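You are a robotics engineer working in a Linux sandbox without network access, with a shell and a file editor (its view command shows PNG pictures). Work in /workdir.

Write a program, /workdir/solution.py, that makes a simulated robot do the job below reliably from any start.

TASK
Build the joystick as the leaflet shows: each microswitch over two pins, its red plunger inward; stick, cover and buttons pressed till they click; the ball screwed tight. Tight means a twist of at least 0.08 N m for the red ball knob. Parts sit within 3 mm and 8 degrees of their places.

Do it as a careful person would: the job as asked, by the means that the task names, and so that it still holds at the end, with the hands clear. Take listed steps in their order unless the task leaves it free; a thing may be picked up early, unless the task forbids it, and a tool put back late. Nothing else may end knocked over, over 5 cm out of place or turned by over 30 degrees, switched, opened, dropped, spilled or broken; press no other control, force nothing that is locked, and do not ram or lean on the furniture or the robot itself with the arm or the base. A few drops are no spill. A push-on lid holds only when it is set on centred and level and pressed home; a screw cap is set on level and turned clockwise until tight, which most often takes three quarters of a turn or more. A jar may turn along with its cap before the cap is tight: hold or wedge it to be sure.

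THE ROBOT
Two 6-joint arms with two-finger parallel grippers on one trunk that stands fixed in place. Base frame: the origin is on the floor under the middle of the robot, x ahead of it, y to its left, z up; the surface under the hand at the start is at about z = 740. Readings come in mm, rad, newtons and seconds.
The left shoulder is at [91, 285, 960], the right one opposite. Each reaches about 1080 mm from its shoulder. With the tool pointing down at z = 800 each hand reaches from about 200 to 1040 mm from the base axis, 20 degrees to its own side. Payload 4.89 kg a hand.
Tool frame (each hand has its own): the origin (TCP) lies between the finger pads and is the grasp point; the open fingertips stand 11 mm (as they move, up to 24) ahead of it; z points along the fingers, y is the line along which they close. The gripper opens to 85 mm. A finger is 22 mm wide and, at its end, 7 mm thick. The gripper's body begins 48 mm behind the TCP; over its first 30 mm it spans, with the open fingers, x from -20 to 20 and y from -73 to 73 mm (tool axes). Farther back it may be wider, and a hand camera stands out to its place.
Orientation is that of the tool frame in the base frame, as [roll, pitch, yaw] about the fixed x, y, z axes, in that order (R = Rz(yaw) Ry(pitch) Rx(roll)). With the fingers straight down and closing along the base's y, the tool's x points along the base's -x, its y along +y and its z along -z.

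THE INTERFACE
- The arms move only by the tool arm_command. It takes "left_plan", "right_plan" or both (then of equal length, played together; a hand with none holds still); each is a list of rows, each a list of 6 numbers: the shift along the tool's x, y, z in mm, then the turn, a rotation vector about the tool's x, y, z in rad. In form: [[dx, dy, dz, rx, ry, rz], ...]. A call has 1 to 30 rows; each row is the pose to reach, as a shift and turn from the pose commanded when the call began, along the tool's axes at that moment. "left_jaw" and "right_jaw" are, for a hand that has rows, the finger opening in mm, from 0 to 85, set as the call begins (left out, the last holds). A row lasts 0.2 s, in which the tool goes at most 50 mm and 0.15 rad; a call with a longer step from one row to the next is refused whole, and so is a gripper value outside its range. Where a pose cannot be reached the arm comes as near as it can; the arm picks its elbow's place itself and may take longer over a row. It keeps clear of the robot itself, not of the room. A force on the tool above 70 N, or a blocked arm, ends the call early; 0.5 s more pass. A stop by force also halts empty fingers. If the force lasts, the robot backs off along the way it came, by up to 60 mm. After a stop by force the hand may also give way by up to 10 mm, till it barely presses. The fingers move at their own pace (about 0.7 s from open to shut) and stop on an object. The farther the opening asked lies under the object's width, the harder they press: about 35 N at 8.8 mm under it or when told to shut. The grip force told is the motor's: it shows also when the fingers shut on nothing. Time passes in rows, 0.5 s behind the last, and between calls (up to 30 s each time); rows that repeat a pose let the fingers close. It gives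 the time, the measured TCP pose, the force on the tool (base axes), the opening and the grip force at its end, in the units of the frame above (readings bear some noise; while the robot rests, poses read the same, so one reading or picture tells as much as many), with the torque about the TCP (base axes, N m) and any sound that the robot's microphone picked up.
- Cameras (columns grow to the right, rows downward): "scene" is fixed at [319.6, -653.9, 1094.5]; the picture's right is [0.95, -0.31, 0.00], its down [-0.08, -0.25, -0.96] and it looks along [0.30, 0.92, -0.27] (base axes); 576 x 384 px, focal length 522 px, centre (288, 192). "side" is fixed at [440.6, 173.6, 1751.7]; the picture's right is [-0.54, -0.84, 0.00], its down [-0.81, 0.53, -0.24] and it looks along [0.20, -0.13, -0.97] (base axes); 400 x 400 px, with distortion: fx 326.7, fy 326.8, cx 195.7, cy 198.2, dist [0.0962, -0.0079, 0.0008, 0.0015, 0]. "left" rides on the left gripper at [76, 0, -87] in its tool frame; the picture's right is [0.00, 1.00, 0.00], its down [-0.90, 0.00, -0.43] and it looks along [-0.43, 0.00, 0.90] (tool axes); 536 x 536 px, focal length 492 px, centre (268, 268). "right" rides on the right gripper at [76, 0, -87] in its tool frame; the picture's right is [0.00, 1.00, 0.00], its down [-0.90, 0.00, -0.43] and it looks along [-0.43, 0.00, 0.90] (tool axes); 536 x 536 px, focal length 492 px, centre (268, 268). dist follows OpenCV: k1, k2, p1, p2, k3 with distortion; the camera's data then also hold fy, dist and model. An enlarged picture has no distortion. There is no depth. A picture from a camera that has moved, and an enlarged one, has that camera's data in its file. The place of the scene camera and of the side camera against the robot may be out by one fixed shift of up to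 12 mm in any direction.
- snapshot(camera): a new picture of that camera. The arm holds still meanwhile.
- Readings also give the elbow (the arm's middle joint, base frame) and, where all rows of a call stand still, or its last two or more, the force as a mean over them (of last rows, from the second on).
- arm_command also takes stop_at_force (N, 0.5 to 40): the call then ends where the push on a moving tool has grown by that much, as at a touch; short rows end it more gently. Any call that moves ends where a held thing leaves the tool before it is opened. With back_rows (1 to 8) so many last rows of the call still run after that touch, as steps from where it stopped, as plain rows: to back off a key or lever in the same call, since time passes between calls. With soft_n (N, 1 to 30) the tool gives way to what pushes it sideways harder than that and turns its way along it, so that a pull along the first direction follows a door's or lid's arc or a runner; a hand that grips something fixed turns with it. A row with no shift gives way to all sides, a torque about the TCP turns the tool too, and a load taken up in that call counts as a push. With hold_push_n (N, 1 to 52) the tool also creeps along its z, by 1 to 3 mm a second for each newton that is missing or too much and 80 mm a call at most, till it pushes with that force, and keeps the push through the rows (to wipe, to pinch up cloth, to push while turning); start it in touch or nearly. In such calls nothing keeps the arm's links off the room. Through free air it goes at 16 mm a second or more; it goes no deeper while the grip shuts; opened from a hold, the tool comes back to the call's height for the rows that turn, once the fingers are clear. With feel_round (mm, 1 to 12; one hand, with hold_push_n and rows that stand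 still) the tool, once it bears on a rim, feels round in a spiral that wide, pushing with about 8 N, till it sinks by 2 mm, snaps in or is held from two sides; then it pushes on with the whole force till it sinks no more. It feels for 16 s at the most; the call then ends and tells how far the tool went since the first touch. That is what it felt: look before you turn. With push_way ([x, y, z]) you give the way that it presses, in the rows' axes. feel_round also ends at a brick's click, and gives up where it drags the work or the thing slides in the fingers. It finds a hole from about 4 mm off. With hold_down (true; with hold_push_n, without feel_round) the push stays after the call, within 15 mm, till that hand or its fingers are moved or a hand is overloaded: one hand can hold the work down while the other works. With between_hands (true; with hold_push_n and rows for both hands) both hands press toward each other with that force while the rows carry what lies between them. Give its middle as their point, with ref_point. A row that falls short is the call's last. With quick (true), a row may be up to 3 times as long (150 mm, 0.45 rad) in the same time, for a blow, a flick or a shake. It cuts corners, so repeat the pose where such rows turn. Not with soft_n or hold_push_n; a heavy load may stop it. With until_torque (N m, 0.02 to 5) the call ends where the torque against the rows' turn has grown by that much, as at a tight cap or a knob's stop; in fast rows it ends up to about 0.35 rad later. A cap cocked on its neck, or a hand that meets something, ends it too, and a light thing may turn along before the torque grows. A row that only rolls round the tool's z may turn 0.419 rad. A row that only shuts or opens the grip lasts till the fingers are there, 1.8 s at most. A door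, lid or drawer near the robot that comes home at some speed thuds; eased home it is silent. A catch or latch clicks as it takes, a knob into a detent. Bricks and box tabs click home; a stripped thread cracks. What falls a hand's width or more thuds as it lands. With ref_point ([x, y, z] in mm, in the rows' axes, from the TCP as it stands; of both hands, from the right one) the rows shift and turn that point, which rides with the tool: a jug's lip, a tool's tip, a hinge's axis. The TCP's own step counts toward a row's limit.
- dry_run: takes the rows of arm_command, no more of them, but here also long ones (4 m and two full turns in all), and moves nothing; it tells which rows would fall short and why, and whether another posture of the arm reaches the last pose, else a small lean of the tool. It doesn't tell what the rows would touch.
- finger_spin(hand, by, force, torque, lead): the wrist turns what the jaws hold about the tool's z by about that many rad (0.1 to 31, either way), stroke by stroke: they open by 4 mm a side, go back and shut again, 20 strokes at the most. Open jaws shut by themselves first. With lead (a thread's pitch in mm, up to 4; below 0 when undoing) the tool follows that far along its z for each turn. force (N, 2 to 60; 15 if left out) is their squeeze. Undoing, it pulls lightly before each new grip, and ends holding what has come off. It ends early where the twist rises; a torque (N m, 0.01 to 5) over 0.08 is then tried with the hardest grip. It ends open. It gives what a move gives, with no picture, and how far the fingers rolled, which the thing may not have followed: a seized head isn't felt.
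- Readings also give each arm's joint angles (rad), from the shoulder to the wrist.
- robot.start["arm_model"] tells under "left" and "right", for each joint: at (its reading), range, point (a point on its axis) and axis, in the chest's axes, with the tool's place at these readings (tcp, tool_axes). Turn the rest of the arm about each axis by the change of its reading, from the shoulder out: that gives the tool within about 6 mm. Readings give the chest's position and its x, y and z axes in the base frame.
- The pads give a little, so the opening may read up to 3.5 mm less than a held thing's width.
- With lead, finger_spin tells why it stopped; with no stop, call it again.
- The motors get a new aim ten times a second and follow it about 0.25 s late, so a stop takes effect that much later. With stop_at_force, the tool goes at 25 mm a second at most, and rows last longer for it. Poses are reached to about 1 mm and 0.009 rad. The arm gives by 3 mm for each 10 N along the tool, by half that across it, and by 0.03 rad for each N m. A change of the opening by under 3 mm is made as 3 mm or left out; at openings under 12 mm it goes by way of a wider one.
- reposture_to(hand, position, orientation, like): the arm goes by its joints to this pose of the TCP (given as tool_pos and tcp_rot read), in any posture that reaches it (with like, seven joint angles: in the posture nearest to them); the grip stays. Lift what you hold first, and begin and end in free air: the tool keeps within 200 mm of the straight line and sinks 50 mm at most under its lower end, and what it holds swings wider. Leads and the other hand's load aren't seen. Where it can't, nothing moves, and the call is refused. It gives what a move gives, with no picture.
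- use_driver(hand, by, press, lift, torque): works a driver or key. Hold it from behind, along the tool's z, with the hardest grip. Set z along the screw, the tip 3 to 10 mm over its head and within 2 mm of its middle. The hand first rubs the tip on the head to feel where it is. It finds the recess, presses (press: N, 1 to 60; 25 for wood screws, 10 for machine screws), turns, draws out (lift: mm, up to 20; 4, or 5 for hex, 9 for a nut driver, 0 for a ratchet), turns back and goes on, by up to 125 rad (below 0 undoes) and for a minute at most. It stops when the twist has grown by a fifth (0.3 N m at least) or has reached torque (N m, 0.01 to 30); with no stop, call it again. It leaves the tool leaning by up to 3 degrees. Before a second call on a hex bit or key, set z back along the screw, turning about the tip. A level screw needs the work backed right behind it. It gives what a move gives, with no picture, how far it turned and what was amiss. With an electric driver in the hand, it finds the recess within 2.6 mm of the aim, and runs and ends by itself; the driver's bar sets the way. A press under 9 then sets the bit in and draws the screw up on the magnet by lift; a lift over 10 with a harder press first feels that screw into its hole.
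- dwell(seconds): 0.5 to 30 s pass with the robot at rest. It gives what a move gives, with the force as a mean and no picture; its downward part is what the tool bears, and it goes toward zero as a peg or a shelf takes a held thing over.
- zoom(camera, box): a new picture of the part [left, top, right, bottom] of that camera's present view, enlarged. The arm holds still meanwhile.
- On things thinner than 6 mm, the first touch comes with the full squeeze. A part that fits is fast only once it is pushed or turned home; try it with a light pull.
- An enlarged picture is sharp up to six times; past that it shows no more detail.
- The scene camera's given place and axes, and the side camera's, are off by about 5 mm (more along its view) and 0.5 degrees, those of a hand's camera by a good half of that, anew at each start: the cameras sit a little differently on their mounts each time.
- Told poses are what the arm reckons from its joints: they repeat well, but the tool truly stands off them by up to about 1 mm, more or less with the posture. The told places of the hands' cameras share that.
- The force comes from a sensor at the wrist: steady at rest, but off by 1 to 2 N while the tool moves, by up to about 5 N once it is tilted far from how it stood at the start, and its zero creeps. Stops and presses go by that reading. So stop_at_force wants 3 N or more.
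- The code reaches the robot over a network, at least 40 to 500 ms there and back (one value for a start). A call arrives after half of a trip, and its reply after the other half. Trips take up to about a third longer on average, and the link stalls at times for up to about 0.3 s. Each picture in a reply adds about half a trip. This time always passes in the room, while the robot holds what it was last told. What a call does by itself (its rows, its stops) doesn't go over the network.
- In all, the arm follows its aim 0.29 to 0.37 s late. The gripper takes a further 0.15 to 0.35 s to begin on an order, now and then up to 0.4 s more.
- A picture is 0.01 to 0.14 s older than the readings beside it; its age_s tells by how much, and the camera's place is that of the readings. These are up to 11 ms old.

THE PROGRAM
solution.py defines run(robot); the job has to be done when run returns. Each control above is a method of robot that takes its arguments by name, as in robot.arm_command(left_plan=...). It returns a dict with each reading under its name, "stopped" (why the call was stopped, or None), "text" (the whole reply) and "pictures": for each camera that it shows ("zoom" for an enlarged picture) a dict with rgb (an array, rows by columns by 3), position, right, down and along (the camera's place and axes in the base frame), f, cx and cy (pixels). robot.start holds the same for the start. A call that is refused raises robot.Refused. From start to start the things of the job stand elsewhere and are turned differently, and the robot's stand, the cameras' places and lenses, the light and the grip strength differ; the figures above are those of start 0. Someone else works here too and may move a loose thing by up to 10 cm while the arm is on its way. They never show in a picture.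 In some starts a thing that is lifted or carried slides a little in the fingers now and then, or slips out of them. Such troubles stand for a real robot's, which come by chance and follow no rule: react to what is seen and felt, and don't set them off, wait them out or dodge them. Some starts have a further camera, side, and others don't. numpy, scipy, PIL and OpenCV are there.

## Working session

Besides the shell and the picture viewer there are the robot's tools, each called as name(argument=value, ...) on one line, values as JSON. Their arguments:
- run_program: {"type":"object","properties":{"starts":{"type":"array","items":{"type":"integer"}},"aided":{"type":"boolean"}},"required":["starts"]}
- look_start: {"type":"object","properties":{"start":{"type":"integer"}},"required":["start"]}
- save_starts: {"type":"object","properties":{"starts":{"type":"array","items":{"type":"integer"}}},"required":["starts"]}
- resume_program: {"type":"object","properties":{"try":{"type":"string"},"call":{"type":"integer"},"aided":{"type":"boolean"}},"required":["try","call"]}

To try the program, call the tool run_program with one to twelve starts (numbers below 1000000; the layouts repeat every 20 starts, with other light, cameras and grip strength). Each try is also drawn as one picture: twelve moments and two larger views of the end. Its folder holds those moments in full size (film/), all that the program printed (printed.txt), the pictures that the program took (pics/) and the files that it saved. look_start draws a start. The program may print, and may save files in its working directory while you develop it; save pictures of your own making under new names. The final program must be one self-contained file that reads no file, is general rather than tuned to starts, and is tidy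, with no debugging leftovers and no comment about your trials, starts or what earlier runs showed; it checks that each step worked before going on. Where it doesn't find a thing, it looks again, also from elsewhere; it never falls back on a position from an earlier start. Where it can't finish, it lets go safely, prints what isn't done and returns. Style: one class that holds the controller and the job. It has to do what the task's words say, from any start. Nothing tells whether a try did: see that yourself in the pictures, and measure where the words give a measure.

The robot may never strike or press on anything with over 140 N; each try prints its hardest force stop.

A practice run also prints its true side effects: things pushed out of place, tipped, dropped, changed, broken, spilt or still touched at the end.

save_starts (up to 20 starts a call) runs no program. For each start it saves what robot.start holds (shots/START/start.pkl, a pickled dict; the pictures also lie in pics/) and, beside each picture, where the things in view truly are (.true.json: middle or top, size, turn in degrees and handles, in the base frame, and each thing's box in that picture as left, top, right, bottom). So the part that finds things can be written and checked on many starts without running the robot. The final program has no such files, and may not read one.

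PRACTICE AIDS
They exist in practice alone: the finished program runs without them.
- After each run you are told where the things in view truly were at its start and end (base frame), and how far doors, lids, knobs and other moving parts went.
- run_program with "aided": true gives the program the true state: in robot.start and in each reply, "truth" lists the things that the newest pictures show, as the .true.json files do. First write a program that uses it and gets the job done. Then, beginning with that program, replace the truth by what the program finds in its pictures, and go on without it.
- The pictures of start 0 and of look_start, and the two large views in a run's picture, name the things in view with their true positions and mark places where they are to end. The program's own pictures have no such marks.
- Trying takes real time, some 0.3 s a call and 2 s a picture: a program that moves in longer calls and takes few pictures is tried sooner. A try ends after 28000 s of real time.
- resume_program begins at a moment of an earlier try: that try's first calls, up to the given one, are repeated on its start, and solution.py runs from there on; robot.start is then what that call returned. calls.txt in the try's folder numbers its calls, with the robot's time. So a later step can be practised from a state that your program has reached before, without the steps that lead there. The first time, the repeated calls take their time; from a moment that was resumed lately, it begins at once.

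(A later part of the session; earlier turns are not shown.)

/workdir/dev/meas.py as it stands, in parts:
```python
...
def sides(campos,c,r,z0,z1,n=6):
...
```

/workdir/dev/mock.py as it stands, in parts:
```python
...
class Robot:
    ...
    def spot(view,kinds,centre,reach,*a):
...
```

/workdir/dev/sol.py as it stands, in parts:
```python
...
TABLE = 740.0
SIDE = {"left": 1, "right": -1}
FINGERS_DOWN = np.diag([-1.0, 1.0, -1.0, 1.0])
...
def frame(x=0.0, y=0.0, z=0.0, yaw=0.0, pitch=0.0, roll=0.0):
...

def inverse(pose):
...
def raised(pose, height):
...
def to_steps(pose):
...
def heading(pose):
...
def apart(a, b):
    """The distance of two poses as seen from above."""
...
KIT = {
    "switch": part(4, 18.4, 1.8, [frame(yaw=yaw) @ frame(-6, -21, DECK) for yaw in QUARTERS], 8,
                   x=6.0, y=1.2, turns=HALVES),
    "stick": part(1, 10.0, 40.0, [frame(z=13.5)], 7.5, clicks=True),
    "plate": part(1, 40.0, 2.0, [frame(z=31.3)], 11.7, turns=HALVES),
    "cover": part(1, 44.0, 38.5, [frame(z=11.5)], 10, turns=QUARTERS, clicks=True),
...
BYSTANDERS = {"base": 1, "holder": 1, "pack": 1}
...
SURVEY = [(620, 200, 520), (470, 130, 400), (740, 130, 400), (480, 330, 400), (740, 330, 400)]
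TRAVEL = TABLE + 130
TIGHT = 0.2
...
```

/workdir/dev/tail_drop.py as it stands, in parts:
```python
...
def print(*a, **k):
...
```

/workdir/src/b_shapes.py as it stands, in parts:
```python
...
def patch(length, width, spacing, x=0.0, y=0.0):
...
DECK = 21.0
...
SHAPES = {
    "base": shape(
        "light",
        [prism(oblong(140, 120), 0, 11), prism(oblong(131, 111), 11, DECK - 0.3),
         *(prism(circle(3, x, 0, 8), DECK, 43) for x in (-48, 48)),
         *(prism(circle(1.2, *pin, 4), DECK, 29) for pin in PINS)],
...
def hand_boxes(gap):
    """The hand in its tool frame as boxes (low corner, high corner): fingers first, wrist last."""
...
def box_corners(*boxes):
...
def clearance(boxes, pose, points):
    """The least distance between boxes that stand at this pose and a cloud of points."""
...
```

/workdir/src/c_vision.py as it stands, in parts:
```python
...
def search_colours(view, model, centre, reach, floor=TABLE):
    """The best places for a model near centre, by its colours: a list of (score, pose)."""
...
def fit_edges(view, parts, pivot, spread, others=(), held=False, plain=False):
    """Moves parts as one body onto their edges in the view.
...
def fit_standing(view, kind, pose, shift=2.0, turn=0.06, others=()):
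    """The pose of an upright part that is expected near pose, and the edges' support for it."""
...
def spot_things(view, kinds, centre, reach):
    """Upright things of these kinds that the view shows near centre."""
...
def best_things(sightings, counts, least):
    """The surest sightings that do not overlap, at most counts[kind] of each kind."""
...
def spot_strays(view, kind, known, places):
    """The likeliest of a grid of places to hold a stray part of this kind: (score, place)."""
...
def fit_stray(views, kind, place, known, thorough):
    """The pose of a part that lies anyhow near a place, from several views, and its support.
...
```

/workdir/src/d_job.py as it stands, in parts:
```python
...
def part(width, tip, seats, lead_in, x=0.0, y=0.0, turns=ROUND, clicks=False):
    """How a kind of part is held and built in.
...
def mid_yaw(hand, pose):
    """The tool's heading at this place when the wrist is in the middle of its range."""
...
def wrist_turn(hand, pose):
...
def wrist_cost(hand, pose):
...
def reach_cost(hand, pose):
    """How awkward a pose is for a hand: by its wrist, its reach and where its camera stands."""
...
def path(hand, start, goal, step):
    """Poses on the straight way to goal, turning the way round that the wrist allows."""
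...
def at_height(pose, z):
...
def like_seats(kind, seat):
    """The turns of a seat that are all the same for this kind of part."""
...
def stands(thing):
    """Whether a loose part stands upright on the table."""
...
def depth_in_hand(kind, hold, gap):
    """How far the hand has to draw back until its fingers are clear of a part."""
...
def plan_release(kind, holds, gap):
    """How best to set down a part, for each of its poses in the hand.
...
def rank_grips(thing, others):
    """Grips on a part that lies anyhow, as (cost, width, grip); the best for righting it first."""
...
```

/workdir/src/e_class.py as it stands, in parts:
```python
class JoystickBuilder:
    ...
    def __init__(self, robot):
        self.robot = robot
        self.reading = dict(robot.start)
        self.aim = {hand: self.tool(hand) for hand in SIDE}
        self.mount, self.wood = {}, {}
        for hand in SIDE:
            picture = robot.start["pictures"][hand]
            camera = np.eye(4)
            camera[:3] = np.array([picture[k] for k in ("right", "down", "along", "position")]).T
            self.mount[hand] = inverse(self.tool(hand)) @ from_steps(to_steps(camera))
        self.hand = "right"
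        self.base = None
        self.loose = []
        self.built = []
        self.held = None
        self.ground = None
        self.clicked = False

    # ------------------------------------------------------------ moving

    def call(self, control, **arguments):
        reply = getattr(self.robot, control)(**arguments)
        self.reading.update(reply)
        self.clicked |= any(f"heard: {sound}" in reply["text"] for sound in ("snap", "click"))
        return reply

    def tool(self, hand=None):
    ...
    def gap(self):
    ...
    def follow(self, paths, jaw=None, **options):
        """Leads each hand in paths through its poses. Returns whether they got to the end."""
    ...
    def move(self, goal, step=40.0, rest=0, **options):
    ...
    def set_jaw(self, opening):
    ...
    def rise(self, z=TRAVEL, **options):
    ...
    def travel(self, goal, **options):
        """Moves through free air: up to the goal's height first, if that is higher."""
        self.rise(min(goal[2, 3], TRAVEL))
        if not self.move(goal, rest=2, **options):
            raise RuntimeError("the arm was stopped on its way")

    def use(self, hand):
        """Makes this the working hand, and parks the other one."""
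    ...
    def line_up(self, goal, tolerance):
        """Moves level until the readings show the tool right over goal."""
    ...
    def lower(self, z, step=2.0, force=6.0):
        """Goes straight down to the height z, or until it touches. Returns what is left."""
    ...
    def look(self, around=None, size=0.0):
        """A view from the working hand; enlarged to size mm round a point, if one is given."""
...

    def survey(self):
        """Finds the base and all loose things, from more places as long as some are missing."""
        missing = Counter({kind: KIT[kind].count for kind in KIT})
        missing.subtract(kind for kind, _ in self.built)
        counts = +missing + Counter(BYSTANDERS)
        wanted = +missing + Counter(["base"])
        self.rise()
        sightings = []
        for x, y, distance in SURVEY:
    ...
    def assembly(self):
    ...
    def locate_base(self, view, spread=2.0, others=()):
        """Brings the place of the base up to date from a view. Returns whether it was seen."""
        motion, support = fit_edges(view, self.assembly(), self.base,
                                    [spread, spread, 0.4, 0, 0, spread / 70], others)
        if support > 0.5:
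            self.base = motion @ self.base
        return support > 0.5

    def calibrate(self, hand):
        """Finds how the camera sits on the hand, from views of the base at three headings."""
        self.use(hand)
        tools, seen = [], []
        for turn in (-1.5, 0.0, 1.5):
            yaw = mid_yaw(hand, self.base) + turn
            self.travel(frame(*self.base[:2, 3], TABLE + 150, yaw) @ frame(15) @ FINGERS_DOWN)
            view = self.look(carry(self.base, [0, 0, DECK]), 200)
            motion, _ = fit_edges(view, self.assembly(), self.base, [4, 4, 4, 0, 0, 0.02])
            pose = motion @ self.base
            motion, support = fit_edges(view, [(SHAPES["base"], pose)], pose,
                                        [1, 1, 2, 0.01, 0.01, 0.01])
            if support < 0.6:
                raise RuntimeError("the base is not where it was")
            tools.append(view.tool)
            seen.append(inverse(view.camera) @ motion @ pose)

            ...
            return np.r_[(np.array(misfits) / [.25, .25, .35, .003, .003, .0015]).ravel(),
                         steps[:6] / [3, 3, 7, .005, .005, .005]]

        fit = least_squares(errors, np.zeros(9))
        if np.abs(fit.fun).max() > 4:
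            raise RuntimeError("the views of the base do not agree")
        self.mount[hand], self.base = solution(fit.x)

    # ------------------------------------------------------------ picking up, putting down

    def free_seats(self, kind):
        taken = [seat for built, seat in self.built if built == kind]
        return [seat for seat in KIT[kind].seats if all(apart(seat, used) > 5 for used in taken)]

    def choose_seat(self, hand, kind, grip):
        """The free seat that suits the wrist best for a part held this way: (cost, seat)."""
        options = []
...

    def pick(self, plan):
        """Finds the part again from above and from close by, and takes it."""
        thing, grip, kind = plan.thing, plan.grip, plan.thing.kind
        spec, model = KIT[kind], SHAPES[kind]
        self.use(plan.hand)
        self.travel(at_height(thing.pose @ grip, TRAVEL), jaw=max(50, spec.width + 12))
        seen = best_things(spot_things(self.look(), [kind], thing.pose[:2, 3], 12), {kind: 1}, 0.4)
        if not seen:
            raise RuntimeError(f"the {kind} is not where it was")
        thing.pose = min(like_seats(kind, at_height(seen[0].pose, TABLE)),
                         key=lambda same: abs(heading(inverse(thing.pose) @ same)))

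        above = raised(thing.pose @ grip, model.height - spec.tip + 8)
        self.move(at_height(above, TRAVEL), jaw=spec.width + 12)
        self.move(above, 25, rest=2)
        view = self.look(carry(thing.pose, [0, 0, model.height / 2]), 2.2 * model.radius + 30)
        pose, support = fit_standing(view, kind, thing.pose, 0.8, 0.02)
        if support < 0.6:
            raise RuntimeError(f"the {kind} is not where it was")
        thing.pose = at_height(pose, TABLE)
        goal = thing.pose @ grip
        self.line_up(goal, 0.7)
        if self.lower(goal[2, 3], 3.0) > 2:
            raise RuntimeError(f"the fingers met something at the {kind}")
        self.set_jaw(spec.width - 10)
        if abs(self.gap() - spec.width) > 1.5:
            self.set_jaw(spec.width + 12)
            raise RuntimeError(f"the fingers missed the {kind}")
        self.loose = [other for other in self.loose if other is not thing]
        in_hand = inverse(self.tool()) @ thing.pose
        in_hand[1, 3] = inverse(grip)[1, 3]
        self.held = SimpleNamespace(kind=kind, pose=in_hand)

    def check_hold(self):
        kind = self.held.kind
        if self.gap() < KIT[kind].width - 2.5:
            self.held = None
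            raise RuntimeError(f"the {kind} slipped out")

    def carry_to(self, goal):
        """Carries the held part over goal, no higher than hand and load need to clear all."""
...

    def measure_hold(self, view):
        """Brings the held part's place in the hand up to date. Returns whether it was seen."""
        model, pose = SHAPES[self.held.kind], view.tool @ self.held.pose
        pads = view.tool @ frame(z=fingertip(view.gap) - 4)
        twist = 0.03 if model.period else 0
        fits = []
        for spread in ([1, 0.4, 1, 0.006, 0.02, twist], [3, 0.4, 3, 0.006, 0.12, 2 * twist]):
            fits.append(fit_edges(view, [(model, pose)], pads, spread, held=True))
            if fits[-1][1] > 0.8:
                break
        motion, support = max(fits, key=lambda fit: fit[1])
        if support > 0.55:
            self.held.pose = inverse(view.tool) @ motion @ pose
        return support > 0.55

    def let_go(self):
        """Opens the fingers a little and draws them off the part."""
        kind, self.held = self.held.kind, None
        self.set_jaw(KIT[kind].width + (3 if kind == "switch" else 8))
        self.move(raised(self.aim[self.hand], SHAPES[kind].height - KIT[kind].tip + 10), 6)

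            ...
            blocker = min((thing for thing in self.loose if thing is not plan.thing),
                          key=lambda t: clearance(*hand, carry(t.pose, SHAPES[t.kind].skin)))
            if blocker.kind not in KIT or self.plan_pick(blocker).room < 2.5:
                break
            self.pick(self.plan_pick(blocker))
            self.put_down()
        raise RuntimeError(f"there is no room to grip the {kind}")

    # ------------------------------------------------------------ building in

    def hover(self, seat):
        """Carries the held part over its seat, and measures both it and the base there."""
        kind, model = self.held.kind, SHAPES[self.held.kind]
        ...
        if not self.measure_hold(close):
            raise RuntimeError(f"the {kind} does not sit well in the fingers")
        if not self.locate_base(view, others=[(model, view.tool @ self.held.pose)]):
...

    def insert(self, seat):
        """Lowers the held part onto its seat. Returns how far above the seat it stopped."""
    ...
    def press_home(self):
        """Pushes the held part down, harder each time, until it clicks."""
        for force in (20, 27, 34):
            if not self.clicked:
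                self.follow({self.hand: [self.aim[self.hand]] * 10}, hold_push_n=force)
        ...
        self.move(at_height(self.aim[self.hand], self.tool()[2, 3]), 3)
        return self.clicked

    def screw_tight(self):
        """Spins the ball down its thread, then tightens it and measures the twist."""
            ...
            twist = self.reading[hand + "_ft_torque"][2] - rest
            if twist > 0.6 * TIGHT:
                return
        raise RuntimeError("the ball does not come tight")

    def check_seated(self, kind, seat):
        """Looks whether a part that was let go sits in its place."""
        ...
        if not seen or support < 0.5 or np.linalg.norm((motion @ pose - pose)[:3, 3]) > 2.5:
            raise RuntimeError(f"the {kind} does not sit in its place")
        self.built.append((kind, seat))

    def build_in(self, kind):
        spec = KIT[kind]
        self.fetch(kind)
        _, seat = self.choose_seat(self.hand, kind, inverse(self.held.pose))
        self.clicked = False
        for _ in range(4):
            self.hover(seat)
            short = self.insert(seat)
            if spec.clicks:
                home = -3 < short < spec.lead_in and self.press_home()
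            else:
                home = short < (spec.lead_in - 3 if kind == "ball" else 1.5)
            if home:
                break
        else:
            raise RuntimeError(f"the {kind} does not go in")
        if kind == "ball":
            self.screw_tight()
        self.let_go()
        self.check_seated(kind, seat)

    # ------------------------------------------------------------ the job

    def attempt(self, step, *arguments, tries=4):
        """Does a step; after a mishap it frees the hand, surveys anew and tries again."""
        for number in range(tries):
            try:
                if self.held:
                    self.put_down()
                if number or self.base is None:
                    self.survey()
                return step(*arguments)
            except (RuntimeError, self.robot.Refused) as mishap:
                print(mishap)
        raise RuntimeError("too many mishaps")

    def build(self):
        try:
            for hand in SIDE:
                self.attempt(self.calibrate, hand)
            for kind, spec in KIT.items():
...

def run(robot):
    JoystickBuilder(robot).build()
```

```bash
cd /workdir && cp src/e_class.py /tmp/e_class_old.py && python3 - <<'EOF'
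p='/workdir/src/e_class.py'; s=open(p).read()
def cut(a,b,new):
    global s
    i=s.index(a); j=s.index(b,i) if b else len(s); s=s[:i]+new+s[j:]
cut('''        self.ground = None
''','''    # ------------------------------------------------------------ moving''','''        self.ground = None
        self.far_end = None
        self.upset_at = None
        self.fastened = False

''')
s=s.replace('self.clicked |= any','self.fastened |= any')
cut('    def survey(self):','    def calibrate(self',"""    def assembly(self, base=None):
        base = self.base if base is None else base
        return [(SHAPES[kind], base @ seat) for kind, seat in [("base", np.eye(4)), *self.built]]

    def known(self, but=None):
        \"\"\"All that stands on the table, each as a (model, pose).\"\"\"
        return self.assembly() + [(SHAPES[t.kind], t.pose) for t in self.loose if t is not but]

    def obstacles(self, but=None):
        return np.vstack([carry(pose, model.skin) for model, pose in self.known(but)])

    def free_seats(self, kind):
        taken = [seat for built, seat in self.built if built == kind]
        return [seat for seat in KIT[kind].seats if all(apart(seat, used) > 5 for used in taken)]

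    def missing(self, things):
        \"\"\"The parts that are neither built in nor among these things.\"\"\"
        wanted = Counter({kind: len(self.free_seats(kind)) for kind in KIT})
        return wanted - Counter(thing.kind for thing in things)

    def spot_base(self, view, centre, reach):
        \"\"\"Sightings of the base with all that is built onto it.\"\"\"
        top, seat = next((step for step in self.built if step[0] == "cover"), ("base", np.eye(4)))
        found = search_colours(view, SHAPES[top], centre, reach, TABLE + seat[2, 3])
        guesses = [pose @ inverse(seat) for score, pose in found if score > 0.62]
        sightings = []
        for guess in guesses + [self.base] * (self.base is not None):
            motion, support = fit_edges(view, self.assembly(guess), guess, [2, 2, 0.5, 0, 0, 0.08])
            if support > 0.45:
                pose = at_height(motion @ guess, TABLE)
                sightings.append(SimpleNamespace(kind="base", pose=pose, quality=1 + support))
        return sightings

    def trusted(self, thing):
        \"\"\"After an upset, a part that looks upright counts as such only if it has not moved.\"\"\"
        return self.upset_at is None or thing.kind not in KIT or any(
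            old.kind == thing.kind and apart(old.pose, thing.pose) < 6 and stands(old)
            for old in self.loose)

    def survey(self):
        \"\"\"Finds the base and the upright things, from more places as long as some are missing.\"\"\"
        counts = self.missing([]) + BYSTANDERS
        self.rise()
        sightings, views = [], []
        if self.base is not None:
            sightings.append(SimpleNamespace(kind="base", pose=self.base, quality=0.4))
        for x, y, distance in SURVEY:
            paths = {}
            for hand in SIDE:
                pose = frame(pitch=0.26) @ FINGERS_DOWN
                eye = carry(pose @ self.mount[hand], [0, 0, distance])
                pose = frame(*([x, SIDE[hand] * y, TABLE] - eye)) @ pose
                paths[hand] = path(hand, self.aim[hand], pose, 40) + [pose] * 2
            self.follow(paths, jaw=85)
            for self.hand in SIDE:
                views.append(self.look())
                area = (x, SIDE[self.hand] * y), 0.6 * distance
                sightings += self.spot_base(views[-1], *area)
                sightings += filter(self.trusted, spot_things(views[-1], counts.keys() - {"base"}, *area))
            things = best_things(sightings, counts, 0.5)
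            if not self.missing(things) and any(thing.kind == "base" for thing in things):
                break
        else:
            things = best_things(sightings, counts, 0.35)
        self.base = next((thing.pose for thing in things if thing.kind == "base"), self.base)
        if self.base is None:
            raise RuntimeError("the base is not to be seen")
        self.loose = [thing for thing in things if thing.kind != "base"]
        if self.ground is None:
            self.ground = cv2.convexHull(np.float32([thing.pose[:2, 3] for thing in things]))
            self.far_end = max(self.base[0, 3] + 180, self.ground[..., 0].max() + 30)
        return views

    def locate_base(self, view, spread=2.0, others=()):
        \"\"\"Brings the place of the base up to date from a view. Returns whether it was seen.\"\"\"
        motion, support = fit_edges(view, self.assembly(), self.base,
                                    [spread, spread, 0.4, 0, 0, spread / 70], others)
        if support > 0.5:
            self.base = motion @ self.base
        return support > 0.5

    def look_round(self, place, size, offset):
        \"\"\"Enlarged views of a place from three sides.\"\"\"
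        over = frame(*place[:2], TABLE + 150)
        for turn in (-1.5, 0.0, 1.5):
            yaw = mid_yaw(self.hand, over) + turn
            self.travel(over @ frame(yaw=yaw) @ FINGERS_DOWN @ frame(offset), jaw=85)
            yield self.look(place, size)

""")
cut('''        for turn in (-1.5, 0.0, 1.5):
            yaw = mid_yaw(hand, self.base) + turn''','''            motion, _ = fit_edges(view, self.assembly()''','''        for view in self.look_round(carry(self.base, [0, 0, DECK]), 200, -15):
''')
cut('''    # ------------------------------------------------------------ picking up, putting down''','''    def pick(self, plan):''','''    def examine(self, kind, place):
        """Looks whether a part of this kind lies near a place, in whatever way, and notes it."""
        model = SHAPES[kind]
        self.use("left" if place[1] > 0 else "right")
        views = list(self.look_round(place, max(2 * model.radius, model.height) + 70, 40))
        for thorough in (False, True):
            pose, support = fit_stray(views, kind, place, self.known(), thorough)
            if support > 0.6:
                break
        if support < 0.52:
            return
        thing = SimpleNamespace(kind=kind, pose=pose)
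        if stands(thing):
            thing.pose = frame(*(pose @ model.middle)[:2, 3], TABLE, heading(pose))
        elif self.fastened or not (KIT[kind].clicks or kind == "ball"):
            for seat in (same for free in self.free_seats(kind) for same in like_seats(kind, free)):
                error = to_steps(inverse(self.base @ seat) @ pose)
                if np.linalg.norm(error[:3]) < 2 and np.linalg.norm(error[3:]) < 0.15:
                    return self.built.append((kind, seat))
        self.loose.append(thing)

    def find_strays(self, views):
        """Examines the places where the views show the colour of a missing part."""
        x, y = np.meshgrid(np.arange(300, self.far_end + 20, 2.0), np.arange(-600, 600, 2.0))
        places = np.stack([x, y, np.full_like(x, TABLE + 10)], -1)
        on_base = (np.abs(carry(inverse(self.base), places)[..., :2]) < [70, 60]).all(-1)
        places[on_base, 2] += 48 if not self.free_seats("cover") else DECK
        for kind in self.missing(self.loose):
            spots = [spot for view in views for spot in spot_strays(view, kind, self.known(), places)]
            if self.upset_at is not None:
                spots = [(score - min(0.3, np.linalg.norm((place - self.upset_at)[:2]) / 800), place)
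                         for score, place in [*spots, (0.2, self.upset_at)]]
            for _ in range(5):
                if spots and self.missing(self.loose)[kind]:
                    best = max(spots, key=lambda spot: spot[0])[1]
                    self.examine(kind, best)
                    spots = [spot for spot in spots if np.linalg.norm((spot[1] - best)[:2]) > 28]

    # ------------------------------------------------------------ picking up, putting down

    def upset(self, what):
        """The error for a mishap at the hand, after which parts may lie anyhow."""
        self.upset_at = np.r_[self.tool()[:2, 3], TABLE + 20]
        return RuntimeError(what)

    def choose_seat(self, hand, kind, grip):
        """The free seat that suits the wrist best for a part held this way: (cost, seat)."""
        options = []
        for free in self.free_seats(kind):
            for seat in like_seats(kind, free):
                options.append((wrist_cost(hand, self.base @ seat @ grip), seat))
        return min(options, key=lambda option: option[0])

    def plan_pick(self, thing):
        """The hand and grip for an upright part that leave most room and need least turning."""
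        spec, points = KIT[thing.kind], self.obstacles(but=thing)
        plans = []
        for grip in spec.grips:
            tool = thing.pose @ grip
            room = clearance(hand_boxes(spec.width + 12), tool, points)
            for hand in SIDE:
                cost = (2 * max(0, 12 - room) + HOPELESS * (room < 2.5) + reach_cost(hand, tool)
                        + self.choose_seat(hand, thing.kind, grip)[0] + 2 * (hand != self.hand))
                plans.append(SimpleNamespace(thing=thing, hand=hand, grip=grip, room=room, cost=cost))
        return min(plans, key=lambda plan: plan.cost)

    def plan_shift(self, thing):
        """The hand and grip with which a part that lies anyhow is best moved, if there are any."""
        points, skin = self.obstacles(but=thing), SHAPES[thing.kind].skin
        points = points[np.linalg.norm(points - thing.pose[:3, 3], axis=1) < 200]
        best, least = None, HOPELESS
        for cost, width, grip in rank_grips(thing, self.known(but=thing)):
            if cost > least:
                break
            if clearance(hand_boxes(width + 1), grip, skin) < 0:
                continue
            tool = thing.pose @ grip
            cost += max(0, carry(tool, [WRIST, (106, 0, -100)])[:, 0].max() - self.far_end) / 5
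            for spare in (12, 6):
                room = clearance(hand_boxes(width + spare), tool, points)
                for hand in SIDE:
                    total = (cost + 2 * max(0, 4 - room) + HOPELESS * (room < 0.7) - spare / 4
                             + 0.4 * reach_cost(hand, tool) + 3 + 2 * (hand != self.hand))
                    if total < least:
                        least = total
                        best = SimpleNamespace(hand=hand, grip=grip, width=width, spare=spare)
        return best

    def grasp(self, thing, grip, width):
        """Goes from just before a part onto it, and shuts the fingers."""
        goal, opening = thing.pose @ grip, self.gap()
        way = (self.aim[self.hand] - goal)[2, 3] / goal[2, 2]
        self.line_up(goal @ frame(z=way), 0.7)
        start = self.aim[self.hand]
        self.move(start @ frame(z=-way), 3.0, stop_at_force=6.0)
        if (inverse(self.tool()) @ goal)[2, 3] < 2.5:
            self.set_jaw(width - 10)
            if abs(self.gap() - width) < 1 + 0.06 * width:
                in_hand = inverse(self.tool()) @ thing.pose
                in_hand[1, 3] = inverse(grip)[1, 3]
                self.held = SimpleNamespace(kind=thing.kind, pose=in_hand, width=self.gap())
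                return
            self.set_jaw(opening)
        self.move(start, 10)
        raise self.upset(f"the fingers missed the {thing.kind}")

''')
cut('''    def pick(self, plan):''','''    def measure_hold(self''','''    def pick(self, plan):
        """Finds an upright part again from above and from close by, and takes it."""
        thing, grip, kind = plan.thing, plan.grip, plan.thing.kind
        spec, model = KIT[kind], SHAPES[kind]
        self.loose = [other for other in self.loose if other is not thing]
        self.use(plan.hand)
        self.travel(at_height(thing.pose @ grip, TRAVEL), jaw=max(50, spec.width + 12))
        seen = best_things(spot_things(self.look(), [kind], thing.pose[:2, 3], 12), {kind: 1}, 0.4)
        if not seen:
            raise RuntimeError(f"the {kind} is not where it was")
        thing.pose = min(like_seats(kind, at_height(seen[0].pose, TABLE)),
                         key=lambda same: abs(heading(inverse(thing.pose) @ same)))

        above = raised(thing.pose @ grip, model.height - spec.tip + 8)
        self.move(at_height(above, TRAVEL), jaw=spec.width + 12)
        self.move(above, 25, rest=2)
        view = self.look(carry(thing.pose, [0, 0, model.height / 2]), 2.2 * model.radius + 30)
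        pose, support = fit_standing(view, kind, thing.pose, 0.8, 0.02)
        if support < 0.6:
            raise RuntimeError(f"the {kind} is not where it was")
        thing.pose = at_height(pose, TABLE)
        self.grasp(thing, grip, spec.width)

    def check_hold(self):
        held = self.held
        if self.gap() < held.width - 5:
            self.held = None
            raise self.upset(f"the {held.kind} slipped out")

    def carry_to(self, goal):
        """Carries the held part over goal, no higher than hand and load need to clear all."""
        points = self.obstacles()
        bodies = [box_corners(box) for box in hand_boxes(self.gap())]
        bodies.append(carry(self.held.pose, SHAPES[self.held.kind].hull))
        height = TABLE
        for pose in path(self.hand, at_height(self.tool(), 0), at_height(goal, 0), 10):
            for body in (carry(pose, body) for body in bodies):
                middle = (body.min(0) + body.max(0))[:2] / 2
                radius = np.linalg.norm(body[:, :2] - middle, axis=1).max() + 30
                under = points[np.linalg.norm(points[:, :2] - middle, axis=1) < radius]
                height = max(height, under[:, 2].max(initial=TABLE) + 10 - body[:, 2].min())
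        self.rise(height, step=20)
        self.check_hold()
        arrived = self.move(at_height(goal, self.aim[self.hand][2, 3]), rest=2)
        self.check_hold()
        if not arrived:
            raise self.upset("the arm was stopped on its way")

''')
s=s.replace('''        if support > 0.55:
            self.held.pose = inverse(view.tool) @ motion @ pose
        return support > 0.55
''','''        if support > 0.5:
            self.held.pose = inverse(view.tool) @ motion @ pose
        return support > 0.5 and abs(view.gap - self.held.width) < 0.8 + 0.03 * view.gap
''')
cut('''    def let_go(self):''','''    # ------------------------------------------------------------ building in''','''    def let_go(self, spare=8):
        """Opens the fingers a little and draws them off the part."""
        held, self.held = self.held, None
        self.set_jaw(held.width + spare)
        back = max(0, depth_in_hand(held.kind, held.pose, held.width)) + 10
        self.move(self.aim[self.hand] @ frame(z=-back), 6)

    def free_place(self, pitch, height):
        """A pose at which the tool, so pitched, sets its load on a free place among the kit."""
        hand, model, points = self.hand, SHAPES[self.held.kind], self.obstacles()
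        places = patch(700, 900, 12, 600, 0)
        inside = [cv2.pointPolygonTest(self.ground, place.tolist(), False) > 0 for place in places]
        places = places[inside]
        space = KDTree(points[:, :2]).query(places)[0] - model.radius
        boxes = [np.array([model.hull.min(0), model.hull.max(0)]) for model, _ in self.known()]
        for box, (_, pose) in zip(boxes, self.known()):
            local = carry(inverse(pose), np.c_[places, np.full(len(places), TABLE)])
            space[(np.abs(local[:, :2]) < box[1, :2]).all(1)] = -100
        # A steep tool leans to its own side, where the arm keeps clear of itself and the table.
        turn = np.clip(wrist_turn(hand, self.tool()), -1.6, 1.6)
        if abs(pitch) > 0.3:
            turn = SIDE[hand] * np.sign(pitch) * np.pi / 2
        options = []
        for index in np.argsort(-space)[:300]:
            goal = frame(*places[index])
            for _ in range(2):
                goal = frame(yaw=mid_yaw(hand, goal) + turn) @ FINGERS_DOWN @ frame(pitch=pitch)
                load = (goal @ self.held.pose @ model.middle)[:2, 3]
                goal = frame(*(places[index] - load), TABLE + height) @ goal
            room = clearance(hand_boxes(self.gap() + 8), goal, points)
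            merit = min(space[index], 70) + 5 * min(room, 15) - 0.1 * apart(goal, self.tool())
            options.append((merit - 3 * reach_cost(hand, goal), goal))
        return max(options, key=lambda option: option[0])[1]

    def put_down(self):
        """Sets the held part on the table, as nearly upright as the hand can turn it."""
        held = self.held
        _, pitch, height = plan_release(held.kind, held.pose[None], held.width)
        goal = self.free_place(pitch[0], height[0])
        self.carry_to(goal)
        if self.lower(goal[2, 3] + 6, 4.0) < 1.5:
            self.lower(goal[2, 3] - 4, 1.0, 3.0)
        self.upset_at = (self.tool() @ held.pose @ SHAPES[held.kind].middle)[:3, 3]
        self.let_go()

    def shift(self, thing):
        """Moves a part that lies anyhow to a free place; or else a neighbour that hems it in."""
        parts = [other for other in self.loose if other.kind in KIT]
        for other in sorted(parts, key=lambda other: apart(other.pose, thing.pose))[:3]:
            plan = self.plan_shift(other)
            if plan:
                break
        else:
            raise RuntimeError(f"there is no room to grip the {thing.kind}")
        self.loose = [rest for rest in self.loose if rest is not other]
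        self.use(plan.hand)
        goal = other.pose @ plan.grip
        back = max(10, depth_in_hand(other.kind, inverse(plan.grip), plan.width)) + 15
        high = max(back, (goal[2, 3] - TRAVEL) / goal[2, 2])
        self.travel(goal @ frame(z=-high), jaw=plan.width + plan.spare)
        self.move(goal @ frame(z=-back), 20, rest=2)
        self.grasp(other, plan.grip, plan.width)
        self.put_down()
        count = self.missing(self.loose)[other.kind]
        self.examine(other.kind, self.upset_at)
        if self.missing(self.loose)[other.kind] == count:
            raise RuntimeError(f"the {other.kind} is not where it was set down")

    def fetch(self, kind):
        """Takes a loose part of this kind, after making room round it if there is none."""
        for _ in range(4):
            self.tidy()
            plans = [self.plan_pick(thing) for thing in self.loose if thing.kind == kind]
            if not plans:
                raise RuntimeError(f"no {kind} is to be seen")
            plan = min(plans, key=lambda plan: plan.cost)
            if plan.room >= 2.5:
                return self.pick(plan)
            self.shift(plan.thing)
        raise RuntimeError(f"there is no room to grip the {kind}")

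    def tidy(self):
        """Stands every loose part upright on the table."""
        for _ in range(8):
            strays = [thing for thing in self.loose if thing.kind in KIT and not stands(thing)]
            if not strays:
                self.upset_at = None
                return
            self.shift(max(strays, key=lambda thing: thing.pose[2, 3]))
        raise RuntimeError("a part does not stay upright")

''')
s=s.replace('''            raise RuntimeError(f"the {kind} does not sit well in the fingers")''','''            raise RuntimeError(f"the {kind} does not sit well in the fingers")''')
s=s.replace('if not self.clicked:','if not self.fastened:').replace('return self.clicked','return self.fastened').replace('self.clicked = False','self.fastened = False')
s=s.replace('''            if twist > 0.6 * TIGHT:
                return
        raise RuntimeError("the ball does not come tight")
''','''            if twist > 0.6 * TIGHT:
                return True
        return False
''')
s=s.replace('''raise RuntimeError(f"the {kind} does not sit in its place")''','''raise self.upset(f"the {kind} does not sit in its place")''')
s=s.replace('''            raise RuntimeError("the arm was stopped on its way")''','''            raise self.upset("the arm was stopped on its way")''')
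cut('''    def build_in(self, kind):''','''def run(robot):''','''    def build_in(self, kind):
        spec = KIT[kind]
        self.fetch(kind)
        _, seat = self.choose_seat(self.hand, kind, inverse(self.held.pose))
        self.fastened = False
        for _ in range(3):
            self.hover(seat)
            short = self.insert(seat)
            if spec.clicks:
                home = -3 < short < spec.lead_in and self.press_home()
            else:
                home = short < (spec.lead_in - 3 if kind == "ball" else 1.5)
            if home:
                break
        else:
            raise RuntimeError(f"the {kind} does not go in")
        if kind == "ball":
            self.fastened = self.screw_tight()
        self.let_go(3 if kind == "switch" else 8)
        if kind == "ball" and not self.fastened:
            raise self.upset("the ball does not come tight")
        self.check_seated(kind, seat)
        self.fastened = False

    # ------------------------------------------------------------ the job

    def attempt(self, step, argument, done, tries=7):
        """Does a step till it is done; after a mishap it frees the hand and looks at all anew."""
        for number in range(tries):
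            try:
                if self.held:
                    self.put_down()
                if number or self.base is None:
                    views = self.survey()
                    if len(self.calibrated) == len(SIDE):
                        self.find_strays(views)
                if not done():
                    step(argument)
                return
            except (RuntimeError, self.robot.Refused) as mishap:
                print(mishap)
                if number and self.upset_at is None:
                    self.upset("")
        raise RuntimeError("too many mishaps")

    def build(self):
        try:
            for hand in SIDE:
                self.attempt(self.calibrate, hand, lambda: hand in self.calibrated)
            for kind in KIT:
                while self.free_seats(kind):
                    count = len(self.free_seats(kind))
                    self.attempt(self.build_in, kind, lambda: len(self.free_seats(kind)) < count)
        except RuntimeError:
            print("Not done:", ", ".join(kind for kind in KIT if self.free_seats(kind)))
            with suppress(RuntimeError, self.robot.Refused):
                if self.held:
                    self.put_down()
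        self.rise(TRAVEL + 80)


''')
open(p,'w').write(s)
EOF
```

```text
(no output)
```

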